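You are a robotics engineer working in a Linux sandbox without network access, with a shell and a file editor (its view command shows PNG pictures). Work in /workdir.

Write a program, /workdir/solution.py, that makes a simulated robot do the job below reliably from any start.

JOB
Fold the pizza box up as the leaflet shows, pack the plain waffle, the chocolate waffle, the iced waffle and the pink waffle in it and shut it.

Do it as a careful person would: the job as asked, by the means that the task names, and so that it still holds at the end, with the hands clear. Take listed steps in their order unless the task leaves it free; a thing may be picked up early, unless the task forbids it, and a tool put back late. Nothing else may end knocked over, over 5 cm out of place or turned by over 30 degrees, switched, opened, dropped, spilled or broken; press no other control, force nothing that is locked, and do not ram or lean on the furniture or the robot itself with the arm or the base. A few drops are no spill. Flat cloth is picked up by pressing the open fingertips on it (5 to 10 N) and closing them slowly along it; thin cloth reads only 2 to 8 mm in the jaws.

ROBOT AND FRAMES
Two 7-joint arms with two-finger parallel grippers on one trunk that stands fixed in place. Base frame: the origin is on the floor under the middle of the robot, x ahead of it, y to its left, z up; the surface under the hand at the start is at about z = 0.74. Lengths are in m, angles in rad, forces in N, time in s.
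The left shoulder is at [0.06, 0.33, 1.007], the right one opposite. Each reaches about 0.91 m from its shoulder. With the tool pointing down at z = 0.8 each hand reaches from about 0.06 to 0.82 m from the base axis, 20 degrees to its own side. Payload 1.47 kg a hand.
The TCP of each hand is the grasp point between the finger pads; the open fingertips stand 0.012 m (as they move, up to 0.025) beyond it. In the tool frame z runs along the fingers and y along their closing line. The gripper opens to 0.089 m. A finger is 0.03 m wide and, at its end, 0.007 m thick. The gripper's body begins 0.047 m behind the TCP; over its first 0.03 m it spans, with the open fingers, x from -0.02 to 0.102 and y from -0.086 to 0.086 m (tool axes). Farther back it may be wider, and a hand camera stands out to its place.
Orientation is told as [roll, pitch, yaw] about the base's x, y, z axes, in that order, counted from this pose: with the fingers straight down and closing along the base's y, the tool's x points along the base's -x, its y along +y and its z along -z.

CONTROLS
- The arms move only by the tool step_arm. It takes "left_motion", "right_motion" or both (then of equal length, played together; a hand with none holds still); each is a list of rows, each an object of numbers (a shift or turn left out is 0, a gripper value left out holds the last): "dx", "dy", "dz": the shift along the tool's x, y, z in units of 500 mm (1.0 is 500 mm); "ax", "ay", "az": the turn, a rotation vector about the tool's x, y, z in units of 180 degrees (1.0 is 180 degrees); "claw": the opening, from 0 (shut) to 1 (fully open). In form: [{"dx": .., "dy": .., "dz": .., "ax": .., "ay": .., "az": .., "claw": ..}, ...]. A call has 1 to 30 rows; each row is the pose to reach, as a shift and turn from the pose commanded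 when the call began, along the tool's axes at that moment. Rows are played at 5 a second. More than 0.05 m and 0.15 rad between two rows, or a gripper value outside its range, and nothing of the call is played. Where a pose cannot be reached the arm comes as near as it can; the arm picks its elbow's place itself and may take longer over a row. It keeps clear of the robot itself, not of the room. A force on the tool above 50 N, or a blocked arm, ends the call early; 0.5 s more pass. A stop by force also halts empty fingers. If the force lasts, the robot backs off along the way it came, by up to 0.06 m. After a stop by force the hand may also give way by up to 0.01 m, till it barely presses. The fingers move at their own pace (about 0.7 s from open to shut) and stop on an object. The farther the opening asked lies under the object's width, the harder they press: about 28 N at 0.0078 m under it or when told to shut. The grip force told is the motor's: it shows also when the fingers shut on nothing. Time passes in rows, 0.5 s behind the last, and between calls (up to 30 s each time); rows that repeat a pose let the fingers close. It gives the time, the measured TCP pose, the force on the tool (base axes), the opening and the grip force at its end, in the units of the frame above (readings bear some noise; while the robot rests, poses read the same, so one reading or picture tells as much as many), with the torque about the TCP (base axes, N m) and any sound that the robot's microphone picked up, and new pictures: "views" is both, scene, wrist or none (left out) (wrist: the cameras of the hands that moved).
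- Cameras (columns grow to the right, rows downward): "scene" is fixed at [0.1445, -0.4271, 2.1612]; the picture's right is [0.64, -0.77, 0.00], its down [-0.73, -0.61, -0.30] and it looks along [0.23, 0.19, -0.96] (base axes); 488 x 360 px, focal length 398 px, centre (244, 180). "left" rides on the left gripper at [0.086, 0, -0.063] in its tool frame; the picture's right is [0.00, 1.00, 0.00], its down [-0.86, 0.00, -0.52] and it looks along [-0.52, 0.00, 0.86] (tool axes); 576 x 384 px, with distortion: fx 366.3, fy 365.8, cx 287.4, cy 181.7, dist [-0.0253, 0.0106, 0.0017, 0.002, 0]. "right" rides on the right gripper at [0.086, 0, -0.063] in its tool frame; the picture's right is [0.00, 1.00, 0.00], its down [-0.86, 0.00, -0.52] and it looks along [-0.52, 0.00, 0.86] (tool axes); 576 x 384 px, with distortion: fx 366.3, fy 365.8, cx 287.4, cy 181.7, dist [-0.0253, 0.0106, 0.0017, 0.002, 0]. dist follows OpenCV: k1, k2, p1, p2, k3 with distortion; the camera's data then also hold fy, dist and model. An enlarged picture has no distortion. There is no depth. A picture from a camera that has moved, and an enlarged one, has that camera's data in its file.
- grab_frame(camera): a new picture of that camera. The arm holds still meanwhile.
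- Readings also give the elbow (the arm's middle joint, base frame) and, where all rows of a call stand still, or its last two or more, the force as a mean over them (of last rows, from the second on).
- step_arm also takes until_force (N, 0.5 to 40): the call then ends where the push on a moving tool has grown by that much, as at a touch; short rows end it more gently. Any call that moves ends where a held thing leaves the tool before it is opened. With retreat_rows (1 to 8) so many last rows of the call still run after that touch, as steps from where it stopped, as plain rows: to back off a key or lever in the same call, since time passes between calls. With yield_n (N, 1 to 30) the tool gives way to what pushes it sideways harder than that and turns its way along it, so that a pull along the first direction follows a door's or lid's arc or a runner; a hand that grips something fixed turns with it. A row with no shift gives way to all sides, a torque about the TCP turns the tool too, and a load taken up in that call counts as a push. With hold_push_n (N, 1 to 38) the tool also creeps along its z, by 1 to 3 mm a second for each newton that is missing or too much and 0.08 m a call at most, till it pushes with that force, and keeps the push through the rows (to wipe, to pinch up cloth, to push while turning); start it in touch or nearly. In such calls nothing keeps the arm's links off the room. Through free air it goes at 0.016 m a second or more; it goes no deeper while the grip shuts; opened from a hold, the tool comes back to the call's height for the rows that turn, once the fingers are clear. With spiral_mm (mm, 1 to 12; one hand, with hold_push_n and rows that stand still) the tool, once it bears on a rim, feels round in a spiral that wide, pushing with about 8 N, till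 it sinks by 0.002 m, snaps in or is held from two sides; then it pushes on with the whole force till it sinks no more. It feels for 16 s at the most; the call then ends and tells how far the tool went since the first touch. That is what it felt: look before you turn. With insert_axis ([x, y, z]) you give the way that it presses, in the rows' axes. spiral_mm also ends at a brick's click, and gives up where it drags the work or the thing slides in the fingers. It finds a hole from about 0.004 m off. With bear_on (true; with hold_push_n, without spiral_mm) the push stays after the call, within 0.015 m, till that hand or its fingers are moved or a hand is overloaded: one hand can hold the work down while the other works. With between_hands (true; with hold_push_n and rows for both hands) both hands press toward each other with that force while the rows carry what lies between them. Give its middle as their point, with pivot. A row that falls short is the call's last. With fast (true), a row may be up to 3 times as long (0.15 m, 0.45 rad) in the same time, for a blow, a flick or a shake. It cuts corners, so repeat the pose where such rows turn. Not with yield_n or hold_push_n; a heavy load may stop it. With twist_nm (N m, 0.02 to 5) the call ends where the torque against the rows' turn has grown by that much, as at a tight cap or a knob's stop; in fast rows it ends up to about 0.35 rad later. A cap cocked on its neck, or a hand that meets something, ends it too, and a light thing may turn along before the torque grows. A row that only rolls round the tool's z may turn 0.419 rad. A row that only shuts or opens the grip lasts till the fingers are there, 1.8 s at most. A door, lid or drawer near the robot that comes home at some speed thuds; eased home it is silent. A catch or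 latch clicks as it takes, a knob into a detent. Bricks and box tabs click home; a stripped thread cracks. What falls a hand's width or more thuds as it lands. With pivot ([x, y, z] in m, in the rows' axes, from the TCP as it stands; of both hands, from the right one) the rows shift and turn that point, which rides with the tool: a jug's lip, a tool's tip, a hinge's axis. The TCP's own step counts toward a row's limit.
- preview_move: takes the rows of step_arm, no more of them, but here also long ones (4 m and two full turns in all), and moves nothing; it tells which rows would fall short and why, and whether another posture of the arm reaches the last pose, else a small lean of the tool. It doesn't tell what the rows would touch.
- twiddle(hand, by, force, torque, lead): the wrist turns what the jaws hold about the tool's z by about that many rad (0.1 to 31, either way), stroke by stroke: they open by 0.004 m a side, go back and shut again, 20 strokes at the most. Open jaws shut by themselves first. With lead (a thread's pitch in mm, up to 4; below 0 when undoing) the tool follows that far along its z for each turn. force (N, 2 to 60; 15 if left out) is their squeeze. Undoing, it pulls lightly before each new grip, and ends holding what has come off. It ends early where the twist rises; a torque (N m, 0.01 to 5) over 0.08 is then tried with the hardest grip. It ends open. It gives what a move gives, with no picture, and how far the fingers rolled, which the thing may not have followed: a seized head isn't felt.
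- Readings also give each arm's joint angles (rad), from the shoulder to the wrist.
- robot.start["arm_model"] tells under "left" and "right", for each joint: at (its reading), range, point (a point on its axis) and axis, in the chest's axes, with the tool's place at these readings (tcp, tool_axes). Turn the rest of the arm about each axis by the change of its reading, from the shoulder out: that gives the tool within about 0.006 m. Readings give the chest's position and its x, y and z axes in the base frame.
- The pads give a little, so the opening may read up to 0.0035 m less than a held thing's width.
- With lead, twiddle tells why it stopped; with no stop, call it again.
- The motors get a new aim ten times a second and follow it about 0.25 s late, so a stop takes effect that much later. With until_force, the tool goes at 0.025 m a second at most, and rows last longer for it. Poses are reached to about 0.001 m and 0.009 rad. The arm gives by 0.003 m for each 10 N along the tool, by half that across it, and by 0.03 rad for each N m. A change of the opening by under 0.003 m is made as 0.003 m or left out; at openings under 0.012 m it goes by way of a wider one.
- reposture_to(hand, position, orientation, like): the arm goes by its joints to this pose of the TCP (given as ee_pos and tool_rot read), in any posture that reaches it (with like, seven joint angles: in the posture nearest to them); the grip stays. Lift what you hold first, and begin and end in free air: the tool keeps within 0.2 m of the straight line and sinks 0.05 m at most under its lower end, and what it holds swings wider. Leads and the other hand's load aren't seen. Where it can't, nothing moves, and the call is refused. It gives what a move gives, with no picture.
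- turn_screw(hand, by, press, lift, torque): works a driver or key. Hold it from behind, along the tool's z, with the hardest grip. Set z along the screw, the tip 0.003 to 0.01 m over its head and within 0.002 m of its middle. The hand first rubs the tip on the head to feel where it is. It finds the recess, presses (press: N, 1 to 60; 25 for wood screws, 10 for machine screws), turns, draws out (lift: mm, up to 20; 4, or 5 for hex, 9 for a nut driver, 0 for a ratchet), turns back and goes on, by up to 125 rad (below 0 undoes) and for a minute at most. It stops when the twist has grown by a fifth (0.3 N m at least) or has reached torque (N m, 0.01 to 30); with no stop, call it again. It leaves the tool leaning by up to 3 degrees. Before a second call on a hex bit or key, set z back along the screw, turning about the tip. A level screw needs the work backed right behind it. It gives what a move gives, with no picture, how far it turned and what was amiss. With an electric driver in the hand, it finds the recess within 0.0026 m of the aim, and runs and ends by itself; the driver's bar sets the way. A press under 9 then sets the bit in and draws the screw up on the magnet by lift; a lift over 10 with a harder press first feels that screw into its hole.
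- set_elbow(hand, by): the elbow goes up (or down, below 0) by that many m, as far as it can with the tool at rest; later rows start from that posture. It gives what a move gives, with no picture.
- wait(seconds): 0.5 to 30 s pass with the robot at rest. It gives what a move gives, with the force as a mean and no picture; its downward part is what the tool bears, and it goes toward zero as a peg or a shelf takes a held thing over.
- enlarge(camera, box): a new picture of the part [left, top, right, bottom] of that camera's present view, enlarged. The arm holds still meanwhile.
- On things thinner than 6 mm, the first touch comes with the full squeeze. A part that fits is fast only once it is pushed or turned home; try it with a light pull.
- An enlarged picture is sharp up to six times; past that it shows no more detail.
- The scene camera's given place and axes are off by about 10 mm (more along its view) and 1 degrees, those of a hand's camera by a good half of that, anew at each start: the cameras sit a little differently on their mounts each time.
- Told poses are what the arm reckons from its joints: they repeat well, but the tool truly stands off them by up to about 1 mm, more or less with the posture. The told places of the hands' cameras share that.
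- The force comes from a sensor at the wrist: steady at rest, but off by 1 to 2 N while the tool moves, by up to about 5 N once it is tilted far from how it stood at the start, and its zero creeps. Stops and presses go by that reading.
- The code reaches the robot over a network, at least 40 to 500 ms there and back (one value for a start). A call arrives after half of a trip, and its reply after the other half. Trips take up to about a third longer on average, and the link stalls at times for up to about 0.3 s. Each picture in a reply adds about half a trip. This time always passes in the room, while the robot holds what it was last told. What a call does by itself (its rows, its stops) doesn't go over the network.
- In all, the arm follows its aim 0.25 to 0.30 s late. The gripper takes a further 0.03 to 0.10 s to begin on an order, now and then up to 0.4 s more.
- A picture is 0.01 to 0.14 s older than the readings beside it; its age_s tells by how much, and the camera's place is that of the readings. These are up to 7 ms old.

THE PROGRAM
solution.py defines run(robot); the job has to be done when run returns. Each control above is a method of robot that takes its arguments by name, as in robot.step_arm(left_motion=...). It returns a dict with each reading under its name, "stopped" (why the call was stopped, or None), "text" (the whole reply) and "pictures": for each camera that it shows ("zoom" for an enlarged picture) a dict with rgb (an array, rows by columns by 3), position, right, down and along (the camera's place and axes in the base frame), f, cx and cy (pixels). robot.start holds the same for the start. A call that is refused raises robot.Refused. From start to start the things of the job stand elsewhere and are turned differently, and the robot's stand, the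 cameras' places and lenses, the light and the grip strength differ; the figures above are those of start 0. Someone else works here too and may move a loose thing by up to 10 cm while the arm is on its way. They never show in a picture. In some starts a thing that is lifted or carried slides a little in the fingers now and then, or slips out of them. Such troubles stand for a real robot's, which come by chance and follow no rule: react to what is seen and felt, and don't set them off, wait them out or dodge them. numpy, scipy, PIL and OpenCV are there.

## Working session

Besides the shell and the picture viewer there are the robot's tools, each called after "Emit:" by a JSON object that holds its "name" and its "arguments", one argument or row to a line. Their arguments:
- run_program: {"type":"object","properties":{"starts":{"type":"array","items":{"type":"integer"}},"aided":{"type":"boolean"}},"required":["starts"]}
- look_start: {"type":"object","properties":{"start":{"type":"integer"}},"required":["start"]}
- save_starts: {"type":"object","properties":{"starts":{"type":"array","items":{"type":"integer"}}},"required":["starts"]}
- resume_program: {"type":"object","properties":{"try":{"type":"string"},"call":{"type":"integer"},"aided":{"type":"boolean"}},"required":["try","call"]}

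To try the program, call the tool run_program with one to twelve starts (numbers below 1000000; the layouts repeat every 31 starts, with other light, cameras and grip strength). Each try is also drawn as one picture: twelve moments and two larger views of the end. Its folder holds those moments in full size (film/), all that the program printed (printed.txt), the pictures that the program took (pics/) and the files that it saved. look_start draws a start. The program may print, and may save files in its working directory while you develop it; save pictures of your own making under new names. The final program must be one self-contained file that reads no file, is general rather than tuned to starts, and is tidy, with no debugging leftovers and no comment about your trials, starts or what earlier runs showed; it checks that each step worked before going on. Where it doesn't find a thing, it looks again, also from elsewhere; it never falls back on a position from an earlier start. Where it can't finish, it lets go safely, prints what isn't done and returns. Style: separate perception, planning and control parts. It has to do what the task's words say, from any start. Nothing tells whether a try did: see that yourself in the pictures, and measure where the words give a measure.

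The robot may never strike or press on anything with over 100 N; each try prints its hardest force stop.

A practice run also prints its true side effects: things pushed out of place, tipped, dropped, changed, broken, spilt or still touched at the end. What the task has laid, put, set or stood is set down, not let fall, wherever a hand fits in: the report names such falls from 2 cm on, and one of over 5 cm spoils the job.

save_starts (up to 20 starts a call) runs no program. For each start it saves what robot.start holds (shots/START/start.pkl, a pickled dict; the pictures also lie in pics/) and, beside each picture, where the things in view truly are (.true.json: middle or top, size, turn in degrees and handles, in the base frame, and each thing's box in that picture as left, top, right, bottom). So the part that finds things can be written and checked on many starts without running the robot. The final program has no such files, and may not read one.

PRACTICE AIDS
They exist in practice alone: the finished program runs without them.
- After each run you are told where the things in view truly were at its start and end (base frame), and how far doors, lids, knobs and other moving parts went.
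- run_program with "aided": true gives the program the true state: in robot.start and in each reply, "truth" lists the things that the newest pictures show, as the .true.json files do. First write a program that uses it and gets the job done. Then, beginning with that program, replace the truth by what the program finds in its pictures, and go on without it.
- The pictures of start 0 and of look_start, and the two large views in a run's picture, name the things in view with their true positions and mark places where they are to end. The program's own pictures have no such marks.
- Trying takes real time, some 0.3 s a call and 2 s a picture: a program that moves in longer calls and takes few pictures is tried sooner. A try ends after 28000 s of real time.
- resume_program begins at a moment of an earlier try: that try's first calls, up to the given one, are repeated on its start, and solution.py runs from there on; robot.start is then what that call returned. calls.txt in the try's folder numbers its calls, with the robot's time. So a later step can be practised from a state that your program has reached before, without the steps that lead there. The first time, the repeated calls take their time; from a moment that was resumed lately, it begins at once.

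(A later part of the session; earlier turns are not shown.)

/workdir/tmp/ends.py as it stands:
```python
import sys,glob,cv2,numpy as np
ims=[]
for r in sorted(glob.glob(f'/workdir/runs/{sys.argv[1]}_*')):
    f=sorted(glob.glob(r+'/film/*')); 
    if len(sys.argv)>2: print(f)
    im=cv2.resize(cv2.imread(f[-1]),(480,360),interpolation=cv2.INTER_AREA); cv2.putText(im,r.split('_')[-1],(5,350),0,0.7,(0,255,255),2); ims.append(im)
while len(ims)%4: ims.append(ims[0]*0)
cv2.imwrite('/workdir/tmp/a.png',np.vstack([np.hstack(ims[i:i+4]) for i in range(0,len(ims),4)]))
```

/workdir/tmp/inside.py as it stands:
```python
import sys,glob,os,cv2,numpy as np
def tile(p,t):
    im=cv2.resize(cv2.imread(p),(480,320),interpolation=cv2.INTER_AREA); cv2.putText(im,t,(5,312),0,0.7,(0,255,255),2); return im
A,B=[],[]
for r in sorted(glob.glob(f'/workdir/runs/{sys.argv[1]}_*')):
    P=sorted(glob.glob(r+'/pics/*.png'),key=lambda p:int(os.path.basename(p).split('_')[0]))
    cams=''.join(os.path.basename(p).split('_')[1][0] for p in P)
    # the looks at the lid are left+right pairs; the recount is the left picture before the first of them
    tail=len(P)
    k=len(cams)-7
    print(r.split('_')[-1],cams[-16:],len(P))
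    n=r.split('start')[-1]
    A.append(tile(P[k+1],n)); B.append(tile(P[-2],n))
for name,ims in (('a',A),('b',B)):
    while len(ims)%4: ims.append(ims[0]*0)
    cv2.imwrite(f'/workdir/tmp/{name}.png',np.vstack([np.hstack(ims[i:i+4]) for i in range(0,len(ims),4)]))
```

Emit:
{"name": "run_program", "arguments": {
  "starts": [1274,1277,1279,1282,1283,1284,1285,1286,1287,1288,1289,1290]
}}

```text
start 1274: the program ran to its end; ended at 1048 s after 441 calls; force stops 0; side effects: none; picture: runs/122_start1274/film.png
truly, at the start (base frame, m): pizza box middle [0.636, -0.312, 0.741], turned -160.0 degrees; plain waffle middle [0.696, 0.089, 0.757], turned 39.0 degrees; pizza box inside top [0.637, -0.314, 0.743], turned -160.0 degrees; chocolate waffle middle [0.625, 0.037, 0.757], turned 34.0 degrees; iced waffle middle [0.623, 0.19, 0.757], turned 32.0 degrees; pink waffle middle [0.552, 0.139, 0.757], turned 38.0 degrees; waffle board middle [0.624, 0.114, 0.744], turned 36.0 degrees; pizza box right front ear middle [0.473, -0.23, 0.741], turned to -0.0 degrees (shut 90.0, open 0.0); pizza box inner wall middle [0.573, -0.138, 0.741], turned to 0.0 degrees (shut 90.0, open 0.0); pizza box wall top middle [0.583, -0.163, 0.741], turned to 0.0 degrees (shut 90.0, open 0.0); pizza box front wall middle [0.592, -0.189, 0.741], turned to -0.0 degrees (shut 90.0, open 0.0); pizza box right side middle [0.518, -0.355, 0.741], turned to 0.0 degrees (shut 90.0, open 0.0); pizza box left front ear middle [0.709, -0.145, 0.741], turned to -0.0 degrees (shut 90.0, open 0.0); pizza box right back ear middle [0.563, -0.477, 0.741], turned to 0.0 degrees (shut 90.0, open 0.0)
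truly, at the end (base frame, m): pizza box middle [0.506, -0.156, 0.741], turned 159.0 degrees; pizza box inside top [0.505, -0.157, 0.743], turned 159.0 degrees; pizza box back wall middle [0.467, -0.257, 0.766], turned to 87.5 degrees (shut 90.0, open 0.0); pizza box lid middle [0.503, -0.162, 0.787], turned to 93.9 degrees (shut 90.0, open 0.0); pizza box left lid wing middle [0.592, -0.193, 0.768], turned to 98.4 degrees (shut 90.0, open 0.0); pizza box left side middle [0.6, -0.192, 0.766], turned to 90.3 degrees (shut 90.0, open 0.0)
truly, parts that move: pizza box right front ear turns from 90 (shut) to 0 (open) degrees: -0 at the start, -78.7 to 165.6 on the way, 89.6 at the end; pizza box inner wall turns from 90 (shut) to 0 (open) degrees: 0 at the start, 0 to 109 on the way, 88.7 at the end; pizza box wall top turns from 90 (shut) to 0 (open) degrees: 0 at the start, 0 to 97.1 on the way, 90.5 at the end; pizza box front wall turns from 90 (shut) to 0 (open) degrees: -0 at the start, -0 to 91.2 on the way, 89.4 at the end; pizza box right side turns from 90 (shut) to 0 (open) degrees: 0 at the start, 0 to 161.2 on the way, 89.8 at the end; pizza box left front ear turns from 90 (shut) to 0 (open) degrees: -0 at the start, -78.9 to 166.4 on the way, 89.6 at the end; pizza box right back ear turns from 90 (shut) to 0 (open) degrees: 0 at the start, -78.6 to 169.5 on the way, 89.4 at the end; pizza box right lid wing turns from 90 (shut) to 0 (open) degrees: 0 at the start, 0 to 172 on the way, 96.2 at the end
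done: the box is folded, packed and shut

start 1277: the program ran to its end; ended at 968 s after 435 calls; force stops 0; side effects: none; picture: runs/122_start1277/film.png
truly, at the start (base frame, m): pizza box middle [0.655, -0.243, 0.741], turned 177.0 degrees; plain waffle middle [0.582, 0.041, 0.757], turned -55.0 degrees; pizza box inside top [0.654, -0.245, 0.743], turned 177.0 degrees; chocolate waffle middle [0.535, 0.115, 0.757], turned -60.0 degrees; iced waffle middle [0.688, 0.107, 0.757], turned -62.0 degrees; pink waffle middle [0.641, 0.182, 0.757], turned -56.0 degrees; waffle board middle [0.611, 0.111, 0.744], turned -58.0 degrees; pizza box right side middle [0.529, -0.236, 0.741], turned to 0.0 degrees (shut 90.0, open 0.0); pizza box right front ear middle [0.537, -0.103, 0.741], turned to -0.0 degrees (shut 90.0, open 0.0); pizza box right back ear middle [0.522, -0.366, 0.741], turned to 0.0 degrees (shut 90.0, open 0.0); pizza box inner wall middle [0.665, -0.058, 0.741], turned to 0.0 degrees (shut 90.0, open 0.0); pizza box front wall middle [0.662, -0.112, 0.741], turned to -0.0 degrees (shut 90.0, open 0.0); pizza box back wall middle [0.647, -0.373, 0.741], turned to -0.0 degrees (shut 90.0, open 0.0); pizza box wall top middle [0.664, -0.085, 0.741], turned to 0.0 degrees (shut 90.0, open 0.0); pizza box right lid wing middle [0.524, -0.495, 0.741], turned to 0.0 degrees (shut 90.0, open 0.0)
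truly, at the end (base frame, m): pizza box middle [0.523, -0.178, 0.741], turned 152.0 degrees; pizza box inside top [0.523, -0.179, 0.743], turned 152.0 degrees; pizza box back wall middle [0.473, -0.273, 0.766], turned to 87.5 degrees (shut 90.0, open 0.0); pizza box lid middle [0.52, -0.184, 0.787], turned to 94.1 degrees (shut 90.0, open 0.0); pizza box left lid wing middle [0.605, -0.226, 0.768], turned to 97.6 degrees (shut 90.0, open 0.0); pizza box left side middle [0.613, -0.226, 0.766], turned to 89.6 degrees (shut 90.0, open 0.0); pizza box right lid wing middle [0.437, -0.136, 0.768], turned to 95.2 degrees (shut 90.0, open 0.0)
truly, parts that move: pizza box right side turns from 90 (shut) to 0 (open) degrees: 0 at the start, 0 to 161.2 on the way, 89.8 at the end; pizza box right front ear turns from 90 (shut) to 0 (open) degrees: -0 at the start, -78.7 to 162.5 on the way, 89.6 at the end; pizza box right back ear turns from 90 (shut) to 0 (open) degrees: 0 at the start, -78.7 to 168.2 on the way, 89.4 at the end; pizza box inner wall turns from 90 (shut) to 0 (open) degrees: 0 at the start, 0 to 108.4 on the way, 87.4 at the end; pizza box front wall turns from 90 (shut) to 0 (open) degrees: -0 at the start, -0 to 90.7 on the way, 89.4 at the end; pizza box back wall turns from 90 (shut) to 0 (open) degrees: -0 at the start, -0.1 to 90.5 on the way, 87.5 at the end; pizza box wall top turns from 90 (shut) to 0 (open) degrees: 0 at the start, 0 to 97.5 on the way, 91.7 at the end; pizza box right lid wing turns from 90 (shut) to 0 (open) degrees: 0 at the start, -0.9 to 172 on the way, 95.2 at the end
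done: the box is folded, packed and shut

start 1279: the program ran to its end; ended at 894 s after 410 calls; force stops 0; side effects: none; picture: runs/122_start1279/film.png
truly, at the start (base frame, m): pizza box middle [0.593, -0.136, 0.741], turned 173.0 degrees; plain waffle middle [0.555, 0.139, 0.757], turned -86.0 degrees; pizza box inside top [0.593, -0.138, 0.743], turned 173.0 degrees; chocolate waffle middle [0.554, 0.227, 0.757], turned -91.0 degrees; iced waffle middle [0.68, 0.14, 0.757], turned -93.0 degrees; pink waffle middle [0.679, 0.228, 0.757], turned -87.0 degrees; pizza box right side middle [0.468, -0.12, 0.741], turned to 0.0 degrees (shut 90.0, open 0.0); pizza box right back ear middle [0.452, -0.249, 0.741], turned to 0.0 degrees (shut 90.0, open 0.0); pizza box right front ear middle [0.485, 0.011, 0.741], turned to -0.0 degrees (shut 90.0, open 0.0); pizza box back wall middle [0.576, -0.266, 0.741], turned to -0.0 degrees (shut 90.0, open 0.0); pizza box front wall middle [0.61, -0.006, 0.741], turned to -0.0 degrees (shut 90.0, open 0.0); pizza box wall top middle [0.613, 0.021, 0.741], turned to 0.0 degrees (shut 90.0, open 0.0); pizza box inner wall middle [0.617, 0.048, 0.741], turned to 0.0 degrees (shut 90.0, open 0.0); waffle board middle [0.617, 0.184, 0.744], turned -89.0 degrees; pizza box right lid wing middle [0.445, -0.379, 0.741], turned to 0.0 degrees (shut 90.0, open 0.0); pizza box left side middle [0.718, -0.152, 0.741], turned to 0.0 degrees (shut 90.0, open 0.0)
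truly, at the end (base frame, m): pizza box middle [0.415, -0.058, 0.741], turned -173.0 degrees; pizza box inside top [0.416, -0.059, 0.743], turned -173.0 degrees; pizza box back wall middle [0.428, -0.165, 0.766], turned to 87.4 degrees (shut 90.0, open 0.0); pizza box left back ear middle [0.501, -0.152, 0.766], turned to 89.4 degrees (shut 90.0, open 0.0)
truly, parts that move: pizza box right side turns from 90 (shut) to 0 (open) degrees: 0 at the start, 0 to 161 on the way, 90.4 at the end; pizza box right back ear turns from 90 (shut) to 0 (open) degrees: 0 at the start, -78.3 to 170.6 on the way, 89.4 at the end; pizza box right front ear turns from 90 (shut) to 0 (open) degrees: -0 at the start, -78.3 to 166.5 on the way, 89.6 at the end; pizza box back wall turns from 90 (shut) to 0 (open) degrees: -0 at the start, -0.1 to 90.5 on the way, 87.4 at the end; pizza box front wall turns from 90 (shut) to 0 (open) degrees: -0 at the start, -0 to 90.9 on the way, 89.4 at the end; pizza box wall top turns from 90 (shut) to 0 (open) degrees: 0 at the start, 0 to 96.4 on the way, 91.2 at the end; pizza box inner wall turns from 90 (shut) to 0 (open) degrees: 0 at the start, 0 to 107.8 on the way, 88 at the end; pizza box right lid wing turns from 90 (shut) to 0 (open) degrees: 0 at the start, 0 to 172 on the way, 95.2 at the end
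done: the box is folded, packed and shut

start 1282: the program ran to its end; ended at 860 s after 396 calls; force stops 0; side effects: none; picture: runs/122_start1282/film.png
truly, at the start (base frame, m): pizza box middle [0.59, -0.181, 0.741], turned -168.0 degrees; plain waffle middle [0.683, 0.238, 0.757], turned 65.0 degrees; pizza box inside top [0.59, -0.183, 0.743], turned -168.0 degrees; chocolate waffle middle [0.642, 0.16, 0.757], turned 60.0 degrees; iced waffle middle [0.573, 0.297, 0.757], turned 58.0 degrees; pink waffle middle [0.531, 0.219, 0.757], turned 64.0 degrees; pizza box right side middle [0.467, -0.208, 0.741], turned to 0.0 degrees (shut 90.0, open 0.0); pizza box right front ear middle [0.439, -0.079, 0.741], turned to -0.0 degrees (shut 90.0, open 0.0); pizza box front wall middle [0.562, -0.053, 0.741], turned to -0.0 degrees (shut 90.0, open 0.0); pizza box right back ear middle [0.495, -0.335, 0.741], turned to 0.0 degrees (shut 90.0, open 0.0); pizza box wall top middle [0.556, -0.027, 0.741], turned to 0.0 degrees (shut 90.0, open 0.0); pizza box back wall middle [0.618, -0.309, 0.741], turned to -0.0 degrees (shut 90.0, open 0.0); pizza box inner wall middle [0.55, 0.0, 0.741], turned to 0.0 degrees (shut 90.0, open 0.0); pizza box left side middle [0.713, -0.154, 0.741], turned to 0.0 degrees (shut 90.0, open 0.0); pizza box left front ear middle [0.684, -0.025, 0.741], turned to -0.0 degrees (shut 90.0, open 0.0); pizza box left back ear middle [0.74, -0.282, 0.741], turned to 0.0 degrees (shut 90.0, open 0.0)
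truly, at the end (base frame, m): pizza box middle [0.467, -0.017, 0.741], turned -166.0 degrees; pizza box inside top [0.467, -0.018, 0.743], turned -166.0 degrees; waffle board middle [0.607, 0.228, 0.744], turned 62.0 degrees
truly, parts that move: pizza box right side turns from 90 (shut) to 0 (open) degrees: 0 at the start, 0 to 161.2 on the way, 90.1 at the end; pizza box right front ear turns from 90 (shut) to 0 (open) degrees: -0 at the start, -78.9 to 166.5 on the way, 89.6 at the end; pizza box front wall turns from 90 (shut) to 0 (open) degrees: -0 at the start, -0 to 90.8 on the way, 89.4 at the end; pizza box right back ear turns from 90 (shut) to 0 (open) degrees: 0 at the start, -78.8 to 170 on the way, 89.4 at the end; pizza box wall top turns from 90 (shut) to 0 (open) degrees: 0 at the start, 0 to 96.6 on the way, 90.8 at the end; pizza box back wall turns from 90 (shut) to 0 (open) degrees: -0 at the start, -0 to 90.5 on the way, 87.4 at the end; pizza box inner wall turns from 90 (shut) to 0 (open) degrees: 0 at the start, 0 to 107.9 on the way, 88.3 at the end; pizza box left side turns from 90 (shut) to 0 (open) degrees: 0 at the start, 0 to 161.3 on the way, 89.8 at the end
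trying again: a finger met something beside the plain waffle
done: the box is folded, packed and shut

start 1283: the program ran to its end; ended at 882 s after 379 calls; force stops 0; side effects: none; picture: runs/122_start1283/film.png
truly, at the start (base frame, m): pizza box middle [0.578, -0.081, 0.741], turned 167.0 degrees; plain waffle middle [0.463, 0.358, 0.757], turned -158.0 degrees; pizza box inside top [0.577, -0.082, 0.743], turned 167.0 degrees; chocolate waffle middle [0.547, 0.385, 0.757], turned -163.0 degrees; iced waffle middle [0.503, 0.239, 0.757], turned -165.0 degrees; pink waffle middle [0.586, 0.267, 0.757], turned -159.0 degrees; pizza box right side middle [0.456, -0.052, 0.741], turned to 0.0 degrees (shut 90.0, open 0.0); waffle board middle [0.525, 0.312, 0.744], turned -161.0 degrees; pizza box right front ear middle [0.486, 0.077, 0.741], turned to -0.0 degrees (shut 90.0, open 0.0); pizza box right back ear middle [0.426, -0.179, 0.741], turned to 0.0 degrees (shut 90.0, open 0.0); pizza box front wall middle [0.608, 0.047, 0.741], turned to -0.0 degrees (shut 90.0, open 0.0); pizza box back wall middle [0.548, -0.208, 0.741], turned to -0.0 degrees (shut 90.0, open 0.0); pizza box wall top middle [0.614, 0.073, 0.741], turned to 0.0 degrees (shut 90.0, open 0.0); pizza box inner wall middle [0.62, 0.099, 0.741], turned to 0.0 degrees (shut 90.0, open 0.0); pizza box left side middle [0.7, -0.109, 0.741], turned to 0.0 degrees (shut 90.0, open 0.0); pizza box right lid wing middle [0.406, -0.307, 0.741], turned to 0.0 degrees (shut 90.0, open 0.0)
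truly, at the end (base frame, m): pizza box inside top [0.467, 0.005, 0.743], turned -166.0 degrees; waffle board middle [0.525, 0.312, 0.744], turned -161.0 degrees
truly, parts that move: pizza box right side turns from 90 (shut) to 0 (open) degrees: 0 at the start, 0 to 161.2 on the way, 90.3 at the end; pizza box right front ear turns from 90 (shut) to 0 (open) degrees: -0 at the start, -78.9 to 163.1 on the way, 89.6 at the end; pizza box right back ear turns from 90 (shut) to 0 (open) degrees: 0 at the start, -78.9 to 169.7 on the way, 89.4 at the end; pizza box front wall turns from 90 (shut) to 0 (open) degrees: -0 at the start, -0 to 90.7 on the way, 89.4 at the end; pizza box back wall turns from 90 (shut) to 0 (open) degrees: -0 at the start, -0 to 90.5 on the way, 87.4 at the end; pizza box wall top turns from 90 (shut) to 0 (open) degrees: 0 at the start, 0 to 96.4 on the way, 90.4 at the end; pizza box inner wall turns from 90 (shut) to 0 (open) degrees: 0 at the start, 0 to 108.2 on the way, 88.7 at the end; pizza box left side turns from 90 (shut) to 0 (open) degrees: 0 at the start, 0 to 161.4 on the way, 89.8 at the end
done: the box is folded, packed and shut

start 1284: the program ran to its end; ended at 977 s after 409 calls; force stops 0; side effects: none; picture: runs/122_start1284/film.png
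truly, at the start (base frame, m): pizza box middle [0.59, -0.16, 0.741], turned 155.0 degrees; plain waffle middle [0.808, 0.105, 0.757], turned -8.0 degrees; pizza box inside top [0.59, -0.162, 0.743], turned 155.0 degrees; chocolate waffle middle [0.721, 0.121, 0.757], turned -13.0 degrees; iced waffle middle [0.831, 0.228, 0.757], turned -15.0 degrees; pink waffle middle [0.745, 0.244, 0.757], turned -9.0 degrees; pizza box right back ear middle [0.421, -0.224, 0.741], turned to 0.0 degrees (shut 90.0, open 0.0); pizza box right side middle [0.477, -0.106, 0.741], turned to 0.0 degrees (shut 90.0, open 0.0); pizza box right front ear middle [0.534, 0.013, 0.741], turned to 0.0 degrees (shut 90.0, open 0.0); pizza box back wall middle [0.534, -0.278, 0.741], turned to -0.0 degrees (shut 90.0, open 0.0); pizza box right lid wing middle [0.374, -0.345, 0.741], turned to 0.0 degrees (shut 90.0, open 0.0); pizza box lid middle [0.48, -0.392, 0.741], turned to 0.0 degrees (shut 90.0, open 0.0); pizza box inner wall middle [0.67, 0.007, 0.741], turned to 0.0 degrees (shut 90.0, open 0.0); waffle board middle [0.776, 0.174, 0.744], turned -11.0 degrees; pizza box wall top middle [0.658, -0.018, 0.741], turned to -0.0 degrees (shut 90.0, open 0.0); pizza box front wall middle [0.647, -0.042, 0.741], turned to -0.0 degrees (shut 90.0, open 0.0)
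truly, at the end (base frame, m): pizza box middle [0.503, -0.018, 0.741], turned -173.0 degrees; pizza box inside top [0.504, -0.02, 0.743], turned -173.0 degrees
truly, parts that move: pizza box right back ear turns from 90 (shut) to 0 (open) degrees: 0 at the start, -78.9 to 170.4 on the way, 89.4 at the end; pizza box right side turns from 90 (shut) to 0 (open) degrees: 0 at the start, 0 to 161.3 on the way, 90.1 at the end; pizza box right front ear turns from 90 (shut) to 0 (open) degrees: 0 at the start, -78.9 to 166 on the way, 89.6 at the end; pizza box back wall turns from 90 (shut) to 0 (open) degrees: -0 at the start, -0 to 90.5 on the way, 87.4 at the end; pizza box right lid wing turns from 90 (shut) to 0 (open) degrees: 0 at the start, 0 to 172 on the way, 96.3 at the end; pizza box lid turns from 90 (shut) to 0 (open) degrees: 0 at the start, -1.9 to 92.6 on the way, 92.6 at the end; pizza box inner wall turns from 90 (shut) to 0 (open) degrees: 0 at the start, 0 to 108.5 on the way, 88.3 at the end; pizza box wall top turns from 90 (shut) to 0 (open) degrees: -0 at the start, -0 to 96.4 on the way, 90.9 at the end
done: the box is folded, packed and shut

start 1285: the program ran to its end; ended at 893 s after 405 calls; force stops 0; side effects: none; picture: runs/122_start1285/film.png
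truly, at the start (base frame, m): pizza box middle [0.574, -0.201, 0.741], turned -173.0 degrees; plain waffle middle [0.57, 0.103, 0.757], turned -62.0 degrees; pizza box inside top [0.574, -0.203, 0.743], turned -173.0 degrees; chocolate waffle middle [0.533, 0.183, 0.757], turned -67.0 degrees; iced waffle middle [0.684, 0.156, 0.757], turned -69.0 degrees; pink waffle middle [0.647, 0.236, 0.757], turned -63.0 degrees; pizza box right front ear middle [0.434, -0.085, 0.741], turned to -0.0 degrees (shut 90.0, open 0.0); pizza box right side middle [0.449, -0.216, 0.741], turned to 0.0 degrees (shut 90.0, open 0.0); pizza box front wall middle [0.558, -0.071, 0.741], turned to -0.0 degrees (shut 90.0, open 0.0); pizza box wall top middle [0.555, -0.044, 0.741], turned to 0.0 degrees (shut 90.0, open 0.0); pizza box inner wall middle [0.552, -0.017, 0.741], turned to 0.0 degrees (shut 90.0, open 0.0); pizza box right back ear middle [0.465, -0.346, 0.741], turned to 0.0 degrees (shut 90.0, open 0.0); pizza box back wall middle [0.59, -0.331, 0.741], turned to -0.0 degrees (shut 90.0, open 0.0); pizza box left front ear middle [0.683, -0.054, 0.741], turned to -0.0 degrees (shut 90.0, open 0.0); pizza box left side middle [0.699, -0.186, 0.741], turned to 0.0 degrees (shut 90.0, open 0.0); pizza box left back ear middle [0.714, -0.315, 0.741], turned to 0.0 degrees (shut 90.0, open 0.0)
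truly, at the end (base frame, m): pizza box inside top [0.467, -0.118, 0.743], turned -166.0 degrees; pizza box back wall middle [0.494, -0.22, 0.766], turned to 87.5 degrees (shut 90.0, open 0.0); pizza box lid middle [0.469, -0.123, 0.787], turned to 93.9 degrees (shut 90.0, open 0.0); pizza box right lid wing middle [0.376, -0.144, 0.768], turned to 95.3 degrees (shut 90.0, open 0.0)
truly, parts that move: pizza box right front ear turns from 90 (shut) to 0 (open) degrees: -0 at the start, -78.9 to 169.4 on the way, 89.6 at the end; pizza box right side turns from 90 (shut) to 0 (open) degrees: 0 at the start, 0 to 161.3 on the way, 89.9 at the end; pizza box front wall turns from 90 (shut) to 0 (open) degrees: -0 at the start, -0 to 91.1 on the way, 89.4 at the end; pizza box wall top turns from 90 (shut) to 0 (open) degrees: 0 at the start, 0 to 96.6 on the way, 90.9 at the end; pizza box inner wall turns from 90 (shut) to 0 (open) degrees: 0 at the start, 0 to 107.9 on the way, 88.3 at the end; pizza box right back ear turns from 90 (shut) to 0 (open) degrees: 0 at the start, -78.9 to 170.7 on the way, 89.4 at the end; pizza box back wall turns from 90 (shut) to 0 (open) degrees: -0 at the start, -0 to 90.5 on the way, 87.5 at the end; pizza box left front ear turns from 90 (shut) to 0 (open) degrees: -0 at the start, -78.9 to 161.4 on the way, 89.6 at the end
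trying again: a finger met something beside the chocolate waffle
done: the box is folded, packed and shut

start 1286: the program ran to its end; ended at 905 s after 408 calls; force stops 0; side effects: none; picture: runs/122_start1286/film.png
truly, at the start (base frame, m): pizza box middle [0.642, -0.12, 0.741], turned -176.0 degrees; plain waffle middle [0.72, 0.236, 0.757], turned 94.0 degrees; pizza box inside top [0.642, -0.122, 0.743], turned -176.0 degrees; chocolate waffle middle [0.721, 0.148, 0.757], turned 89.0 degrees; iced waffle middle [0.595, 0.234, 0.757], turned 87.0 degrees; pink waffle middle [0.596, 0.146, 0.757], turned 93.0 degrees; pizza box right side middle [0.517, -0.129, 0.741], turned to 0.0 degrees (shut 90.0, open 0.0); pizza box right front ear middle [0.507, 0.003, 0.741], turned to -0.0 degrees (shut 90.0, open 0.0); pizza box front wall middle [0.632, 0.011, 0.741], turned to -0.0 degrees (shut 90.0, open 0.0); pizza box right back ear middle [0.527, -0.259, 0.741], turned to 0.0 degrees (shut 90.0, open 0.0); pizza box wall top middle [0.63, 0.038, 0.741], turned to 0.0 degrees (shut 90.0, open 0.0); pizza box inner wall middle [0.628, 0.065, 0.741], turned to 0.0 degrees (shut 90.0, open 0.0); pizza box back wall middle [0.652, -0.25, 0.741], turned to -0.0 degrees (shut 90.0, open 0.0); pizza box left side middle [0.768, -0.11, 0.741], turned to 0.0 degrees (shut 90.0, open 0.0); pizza box left front ear middle [0.757, 0.022, 0.741], turned to -0.0 degrees (shut 90.0, open 0.0); waffle board middle [0.658, 0.191, 0.744], turned 91.0 degrees
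truly, at the end (base frame, m): pizza box middle [0.509, -0.055, 0.741], turned -174.0 degrees; pizza box inside top [0.509, -0.057, 0.743], turned -174.0 degrees; pizza box back wall middle [0.521, -0.162, 0.766], turned to 87.4 degrees (shut 90.0, open 0.0)
truly, parts that move: pizza box right side turns from 90 (shut) to 0 (open) degrees: 0 at the start, 0 to 161.4 on the way, 89.7 at the end; pizza box right front ear turns from 90 (shut) to 0 (open) degrees: -0 at the start, -78.9 to 162.7 on the way, 89.6 at the end; pizza box front wall turns from 90 (shut) to 0 (open) degrees: -0 at the start, -0 to 91 on the way, 89.4 at the end; pizza box right back ear turns from 90 (shut) to 0 (open) degrees: 0 at the start, -78.9 to 168.4 on the way, 89.4 at the end; pizza box wall top turns from 90 (shut) to 0 (open) degrees: 0 at the start, 0 to 96.7 on the way, 90.9 at the end; pizza box inner wall turns from 90 (shut) to 0 (open) degrees: 0 at the start, 0 to 108.3 on the way, 88.3 at the end; pizza box back wall turns from 90 (shut) to 0 (open) degrees: -0 at the start, -0.4 to 90.5 on the way, 87.4 at the end; pizza box left side turns from 90 (shut) to 0 (open) degrees: 0 at the start, 0 to 161.4 on the way, 89.8 at the end
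done: the box is folded, packed and shut

start 1287: the program ran to its end; ended at 835 s after 373 calls; force stops 0; side effects: none; picture: runs/122_start1287/film.png
truly, at the start (base frame, m): pizza box middle [0.557, -0.113, 0.741], turned 166.0 degrees; plain waffle middle [0.782, 0.272, 0.757], turned 83.0 degrees; pizza box inside top [0.556, -0.115, 0.743], turned 166.0 degrees; chocolate waffle middle [0.766, 0.186, 0.757], turned 78.0 degrees; iced waffle middle [0.659, 0.295, 0.757], turned 76.0 degrees; pink waffle middle [0.643, 0.208, 0.757], turned 82.0 degrees; pizza box right side middle [0.435, -0.083, 0.741], turned to 0.0 degrees (shut 90.0, open 0.0); pizza box right back ear middle [0.404, -0.21, 0.741], turned to 0.0 degrees (shut 90.0, open 0.0); pizza box right front ear middle [0.466, 0.045, 0.741], turned to -0.0 degrees (shut 90.0, open 0.0); pizza box back wall middle [0.526, -0.24, 0.741], turned to -0.0 degrees (shut 90.0, open 0.0); pizza box front wall middle [0.588, 0.014, 0.741], turned to -0.0 degrees (shut 90.0, open 0.0); pizza box wall top middle [0.594, 0.041, 0.741], turned to 0.0 degrees (shut 90.0, open 0.0); pizza box inner wall middle [0.6, 0.067, 0.741], turned to 0.0 degrees (shut 90.0, open 0.0); pizza box left side middle [0.679, -0.143, 0.741], turned to 0.0 degrees (shut 90.0, open 0.0); pizza box right lid wing middle [0.383, -0.338, 0.741], turned to 0.0 degrees (shut 90.0, open 0.0); pizza box left back ear middle [0.648, -0.269, 0.741], turned to 0.0 degrees (shut 90.0, open 0.0)
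truly, at the end (base frame, m): pizza box middle [0.474, -0.037, 0.741], turned -166.0 degrees; pizza box inside top [0.474, -0.039, 0.743], turned -166.0 degrees; pizza box back wall middle [0.501, -0.141, 0.766], turned to 87.4 degrees (shut 90.0, open 0.0)
truly, parts that move: pizza box right side turns from 90 (shut) to 0 (open) degrees: 0 at the start, 0 to 161.3 on the way, 89.8 at the end; pizza box right back ear turns from 90 (shut) to 0 (open) degrees: 0 at the start, -78.9 to 170.3 on the way, 89.4 at the end; pizza box right front ear turns from 90 (shut) to 0 (open) degrees: -0 at the start, -78.9 to 164.5 on the way, 89.6 at the end; pizza box back wall turns from 90 (shut) to 0 (open) degrees: -0 at the start, -0 to 90.5 on the way, 87.4 at the end; pizza box front wall turns from 90 (shut) to 0 (open) degrees: -0 at the start, -0 to 90.8 on the way, 89.4 at the end; pizza box wall top turns from 90 (shut) to 0 (open) degrees: 0 at the start, 0 to 96.6 on the way, 90.9 at the end; pizza box inner wall turns from 90 (shut) to 0 (open) degrees: 0 at the start, 0 to 108.1 on the way, 88.3 at the end; pizza box left side turns from 90 (shut) to 0 (open) degrees: 0 at the start, 0 to 161.3 on the way, 89.9 at the end
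done: the box is folded, packed and shut

start 1288: the program ran to its end; ended at 1054 s after 480 calls; force stops 0; side effects: none; picture: runs/122_start1288/film.png
truly, at the start (base frame, m): pizza box middle [0.42, -0.226, 0.741], turned 159.0 degrees; plain waffle middle [0.571, 0.113, 0.757], turned -82.0 degrees; pizza box inside top [0.419, -0.228, 0.743], turned 159.0 degrees; chocolate waffle middle [0.563, 0.2, 0.757], turned -87.0 degrees; iced waffle middle [0.696, 0.124, 0.757], turned -89.0 degrees; pink waffle middle [0.688, 0.212, 0.757], turned -83.0 degrees; pizza box left side middle [0.537, -0.272, 0.741], turned to 0.0 degrees (shut 90.0, open 0.0); pizza box front wall middle [0.467, -0.105, 0.741], turned to -0.0 degrees (shut 90.0, open 0.0); pizza box back wall middle [0.372, -0.348, 0.741], turned to -0.0 degrees (shut 90.0, open 0.0); pizza box left front ear middle [0.585, -0.149, 0.741], turned to -0.0 degrees (shut 90.0, open 0.0); pizza box left back ear middle [0.489, -0.393, 0.741], turned to 0.0 degrees (shut 90.0, open 0.0); pizza box wall top middle [0.477, -0.079, 0.741], turned to 0.0 degrees (shut 90.0, open 0.0); pizza box right side middle [0.303, -0.181, 0.741], turned to 0.0 degrees (shut 90.0, open 0.0); pizza box inner wall middle [0.487, -0.054, 0.741], turned to 0.0 degrees (shut 90.0, open 0.0); pizza box right front ear middle [0.351, -0.057, 0.741], turned to -0.0 degrees (shut 90.0, open 0.0); pizza box right back ear middle [0.255, -0.302, 0.741], turned to 0.0 degrees (shut 90.0, open 0.0)
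truly, at the end (base frame, m): pizza box middle [0.416, -0.118, 0.741], turned 173.0 degrees; pizza box inside top [0.416, -0.12, 0.743], turned 173.0 degrees; pizza box left back ear middle [0.478, -0.23, 0.765], turned to 89.4 degrees (shut 90.0, open 0.0); pizza box back wall middle [0.403, -0.225, 0.766], turned to 87.4 degrees (shut 90.0, open 0.0); pizza box lid middle [0.415, -0.125, 0.789], turned to 93.0 degrees (shut 90.0, open 0.0); pizza box left lid wing middle [0.51, -0.133, 0.77], turned to 97.5 degrees (shut 90.0, open 0.0)
truly, parts that move: pizza box left side turns from 90 (shut) to 0 (open) degrees: 0 at the start, 0 to 161.6 on the way, 90.1 at the end; pizza box front wall turns from 90 (shut) to 0 (open) degrees: -0 at the start, -0 to 91.1 on the way, 89.4 at the end; pizza box back wall turns from 90 (shut) to 0 (open) degrees: -0 at the start, -0.1 to 90.5 on the way, 87.4 at the end; pizza box left front ear turns from 90 (shut) to 0 (open) degrees: -0 at the start, -78.9 to 166.3 on the way, 89.6 at the end; pizza box left back ear turns from 90 (shut) to 0 (open) degrees: 0 at the start, -78.9 to 171.6 on the way, 89.4 at the end; pizza box wall top turns from 90 (shut) to 0 (open) degrees: 0 at the start, 0 to 96.9 on the way, 90.1 at the end; pizza box right side turns from 90 (shut) to 0 (open) degrees: 0 at the start, 0 to 161.4 on the way, 89.9 at the end; pizza box inner wall turns from 90 (shut) to 0 (open) degrees: 0 at the start, 0 to 108.6 on the way, 89.1 at the end
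done: the box is folded, packed and shut

start 1289: the program ran to its end; ended at 931 s after 422 calls; force stops 0; side effects: none; picture: runs/122_start1289/film.png
truly, at the start (base frame, m): pizza box middle [0.653, -0.196, 0.741], turned 166.0 degrees; plain waffle middle [0.626, 0.147, 0.757], turned 19.0 degrees; pizza box inside top [0.652, -0.198, 0.743], turned 166.0 degrees; chocolate waffle middle [0.541, 0.122, 0.757], turned 14.0 degrees; iced waffle middle [0.591, 0.267, 0.757], turned 12.0 degrees; pink waffle middle [0.506, 0.242, 0.757], turned 18.0 degrees; pizza box right side middle [0.531, -0.166, 0.741], turned to 0.0 degrees (shut 90.0, open 0.0); pizza box right front ear middle [0.563, -0.037, 0.741], turned to -0.0 degrees (shut 90.0, open 0.0); pizza box right back ear middle [0.499, -0.292, 0.741], turned to 0.0 degrees (shut 90.0, open 0.0); waffle board middle [0.566, 0.195, 0.744], turned 16.0 degrees; pizza box front wall middle [0.684, -0.069, 0.741], turned to -0.0 degrees (shut 90.0, open 0.0); pizza box back wall middle [0.621, -0.323, 0.741], turned to -0.0 degrees (shut 90.0, open 0.0); pizza box wall top middle [0.691, -0.043, 0.741], turned to 0.0 degrees (shut 90.0, open 0.0); pizza box inner wall middle [0.697, -0.017, 0.741], turned to 0.0 degrees (shut 90.0, open 0.0); pizza box right lid wing middle [0.477, -0.42, 0.741], turned to 0.0 degrees (shut 90.0, open 0.0); pizza box left side middle [0.774, -0.227, 0.741], turned to 0.0 degrees (shut 90.0, open 0.0)
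truly, at the end (base frame, m): pizza box middle [0.504, -0.097, 0.741], turned -166.0 degrees; pizza box inside top [0.505, -0.099, 0.743], turned -166.0 degrees; pizza box back wall middle [0.53, -0.202, 0.766], turned to 87.5 degrees (shut 90.0, open 0.0); waffle board middle [0.566, 0.195, 0.744], turned 16.0 degrees
truly, parts that move: pizza box right side turns from 90 (shut) to 0 (open) degrees: 0 at the start, 0 to 161.1 on the way, 89.9 at the end; pizza box right front ear turns from 90 (shut) to 0 (open) degrees: -0 at the start, -78.6 to 165.4 on the way, 89.6 at the end; pizza box right back ear turns from 90 (shut) to 0 (open) degrees: 0 at the start, -78.5 to 169.3 on the way, 89.4 at the end; pizza box front wall turns from 90 (shut) to 0 (open) degrees: -0 at the start, -0 to 90.8 on the way, 89.4 at the end; pizza box back wall turns from 90 (shut) to 0 (open) degrees: -0 at the start, -0 to 90.5 on the way, 87.5 at the end; pizza box wall top turns from 90 (shut) to 0 (open) degrees: 0 at the start, 0 to 96.9 on the way, 89.8 at the end; pizza box inner wall turns from 90 (shut) to 0 (open) degrees: 0 at the start, 0 to 108.4 on the way, 89.3 at the end; pizza box right lid wing turns from 90 (shut) to 0 (open) degrees: 0 at the start, 0 to 172 on the way, 95.8 at the end
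done: the box is folded, packed and shut

start 1290: the program ran to its end; ended at 903 s after 393 calls; force stops 0; side effects: none; picture: runs/122_start1290/film.png
truly, at the start (base frame, m): pizza box middle [0.563, -0.231, 0.741], turned 167.0 degrees; plain waffle middle [0.648, 0.186, 0.757], turned -168.0 degrees; pizza box inside top [0.563, -0.232, 0.743], turned 167.0 degrees; chocolate waffle middle [0.735, 0.2, 0.757], turned -173.0 degrees; iced waffle middle [0.667, 0.063, 0.757], turned -175.0 degrees; pink waffle middle [0.754, 0.076, 0.757], turned -169.0 degrees; pizza box right side middle [0.441, -0.202, 0.741], turned to 0.0 degrees (shut 90.0, open 0.0); pizza box front wall middle [0.592, -0.103, 0.741], turned to -0.0 degrees (shut 90.0, open 0.0); pizza box right front ear middle [0.47, -0.073, 0.741], turned to -0.0 degrees (shut 90.0, open 0.0); pizza box back wall middle [0.534, -0.358, 0.741], turned to -0.0 degrees (shut 90.0, open 0.0); pizza box wall top middle [0.598, -0.076, 0.741], turned to -0.0 degrees (shut 90.0, open 0.0); pizza box right back ear middle [0.412, -0.329, 0.741], turned to 0.0 degrees (shut 90.0, open 0.0); pizza box left side middle [0.686, -0.259, 0.741], turned to 0.0 degrees (shut 90.0, open 0.0); pizza box inner wall middle [0.604, -0.05, 0.741], turned to 0.0 degrees (shut 90.0, open 0.0); pizza box left front ear middle [0.715, -0.13, 0.741], turned to -0.0 degrees (shut 90.0, open 0.0); pizza box left back ear middle [0.656, -0.386, 0.741], turned to 0.0 degrees (shut 90.0, open 0.0)
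truly, at the end (base frame, m): pizza box middle [0.506, -0.02, 0.741], turned -173.0 degrees; pizza box inside top [0.506, -0.021, 0.743], turned -173.0 degrees
truly, parts that move: pizza box right side turns from 90 (shut) to 0 (open) degrees: 0 at the start, 0 to 161.4 on the way, 90.2 at the end; pizza box front wall turns from 90 (shut) to 0 (open) degrees: -0 at the start, -0 to 90.8 on the way, 89.4 at the end; pizza box right front ear turns from 90 (shut) to 0 (open) degrees: -0 at the start, -78.9 to 164.6 on the way, 89.6 at the end; pizza box back wall turns from 90 (shut) to 0 (open) degrees: -0 at the start, -0 to 90.5 on the way, 87.4 at the end; pizza box wall top turns from 90 (shut) to 0 (open) degrees: -0 at the start, -0 to 96.8 on the way, 90.5 at the end; pizza box right back ear turns from 90 (shut) to 0 (open) degrees: 0 at the start, -78.9 to 169.8 on the way, 89.4 at the end; pizza box left side turns from 90 (shut) to 0 (open) degrees: 0 at the start, 0 to 161.3 on the way, 89.9 at the end; pizza box inner wall turns from 90 (shut) to 0 (open) degrees: 0 at the start, 0 to 107.7 on the way, 88.6 at the end
done: the box is folded, packed and shut
```

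```bash
cd /workdir && cmp solution.py tmp/final_121.py && echo same && ls -d runs/122_* && python3 tmp/inside.py 122 && ls -la tmp/a.png tmp/b.png && cp tmp/a.png tmp/in122.png && cp tmp/b.png tmp/shut122.png && python3 tmp/ends.py 122 && cp tmp/a.png tmp/ends122.png; python3 tmp/overhang.py 122
```

```text
same
runs/122_start1274
runs/122_start1277
runs/122_start1279
runs/122_start1282
runs/122_start1283
runs/122_start1284
runs/122_start1285
runs/122_start1286
runs/122_start1287
runs/122_start1288
runs/122_start1289
runs/122_start1290
start1274 rllrlrllrlllrrlr 89
start1277 llrlrllrllrlrrlr 88
start1279 rllrlrllrlllrrlr 86
start1282 rllrlrllrlllrrlr 92
start1283 rllrlrllrlllrrlr 83
start1284 rllrlrllrlllrrlr 93
start1285 rllrlrllrlllrrlr 93
start1286 llrlrllrllrlrrlr 88
start1287 rllrlrllrlllrrlr 82
start1288 rllrlrllrlllrrlr 96
start1289 llrlrllrllrlrrlr 86
start1290 rllrlrllrlllrrlr 84
-rw-r--r-- 1 agent agent 2915210 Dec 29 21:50 tmp/a.png
-rw-r--r-- 1 agent agent 2571196 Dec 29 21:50 tmp/b.png
1274 edge x 418 near corners over the edge (mm) [ 43. -35.] middle inside 91
1277 edge x 416 near corners over the edge (mm) [ 43. -66.] middle inside 102
1279 edge x 264 near corners over the edge (mm) [-43. -68.] middle inside 157
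1282 edge x 374 near corners over the edge (mm) [ 27. -26.] middle inside 100
1283 edge x 366 near corners over the edge (mm) [ 22. -32.] middle inside 105
1284 edge x 411 near corners over the edge (mm) [34.  6.] middle inside 85
1285 edge x 366 near corners over the edge (mm) [ 24. -28.] middle inside 101
1286 edge x 415 near corners over the edge (mm) [23. -1.] middle inside 93
1287 edge x 373 near corners over the edge (mm) [ 23. -30.] middle inside 102
1288 edge x 250 near corners over the edge (mm) [-47. -74.] middle inside 161
1289 edge x 425 near corners over the edge (mm) [ 43. -11.] middle inside 85
1290 edge x 406 near corners over the edge (mm) [20. -8.] middle inside 99
```

View /workdir/tmp/in122.png

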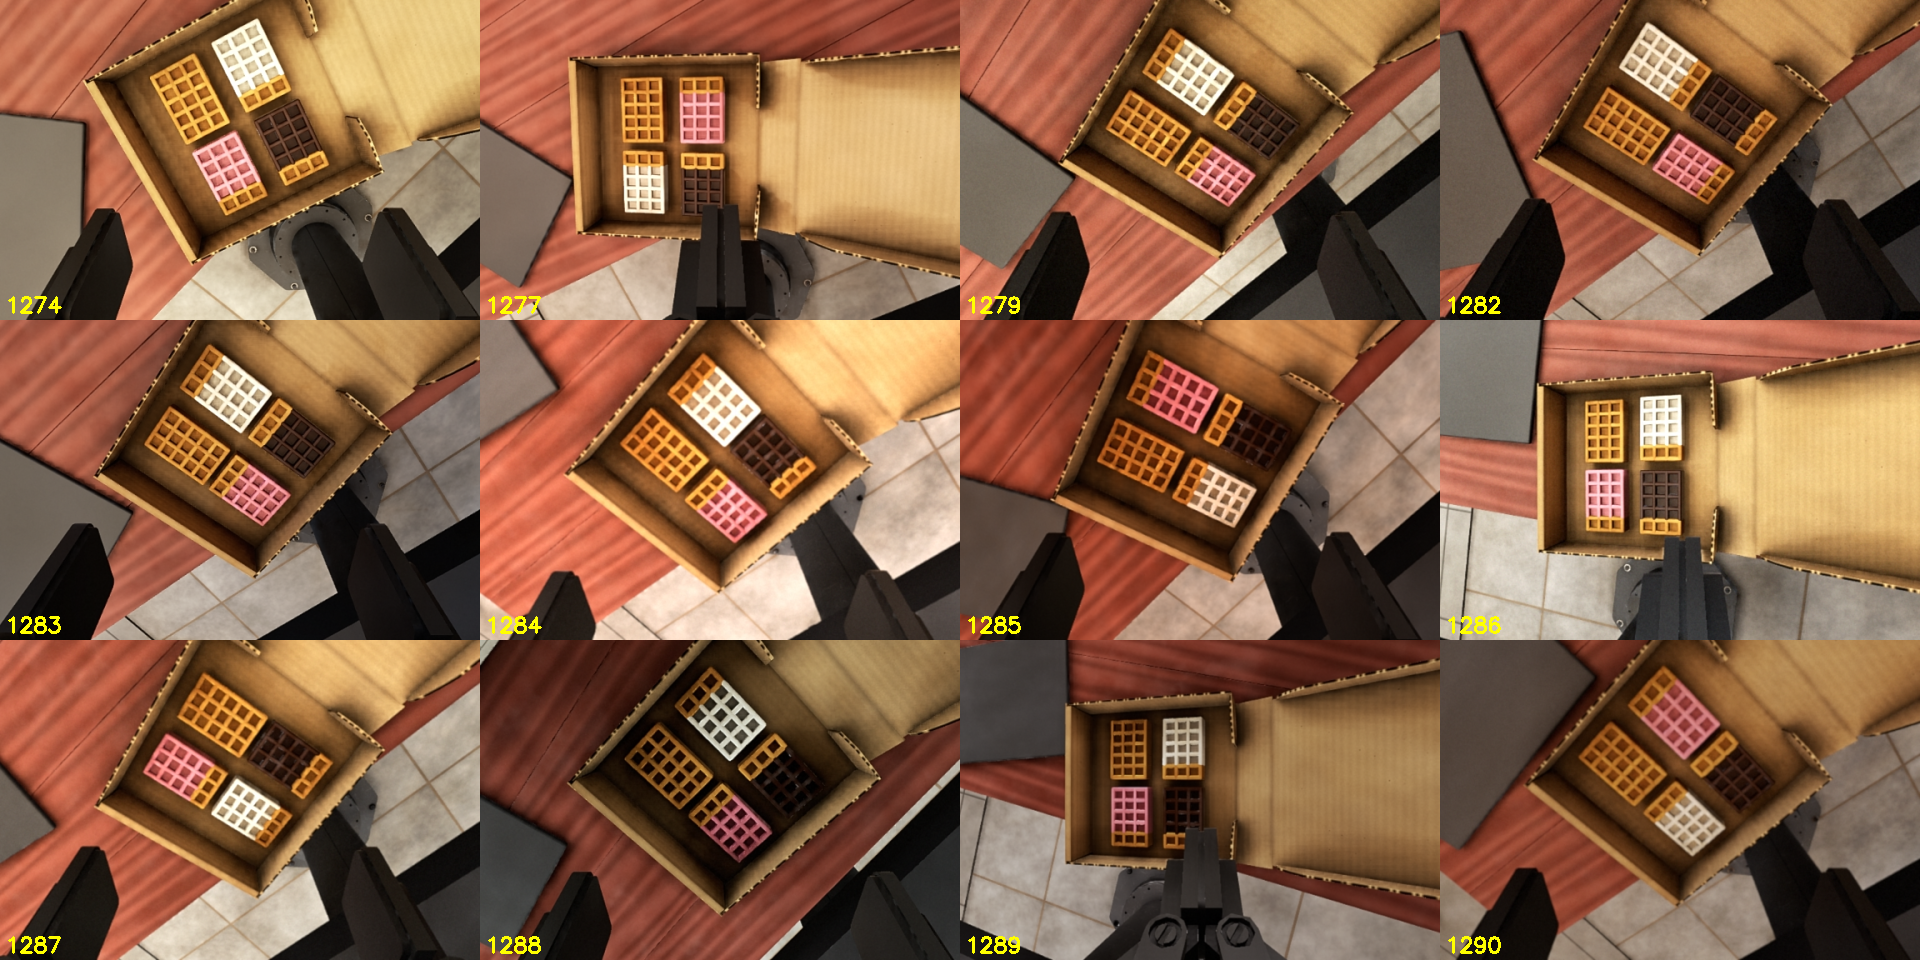

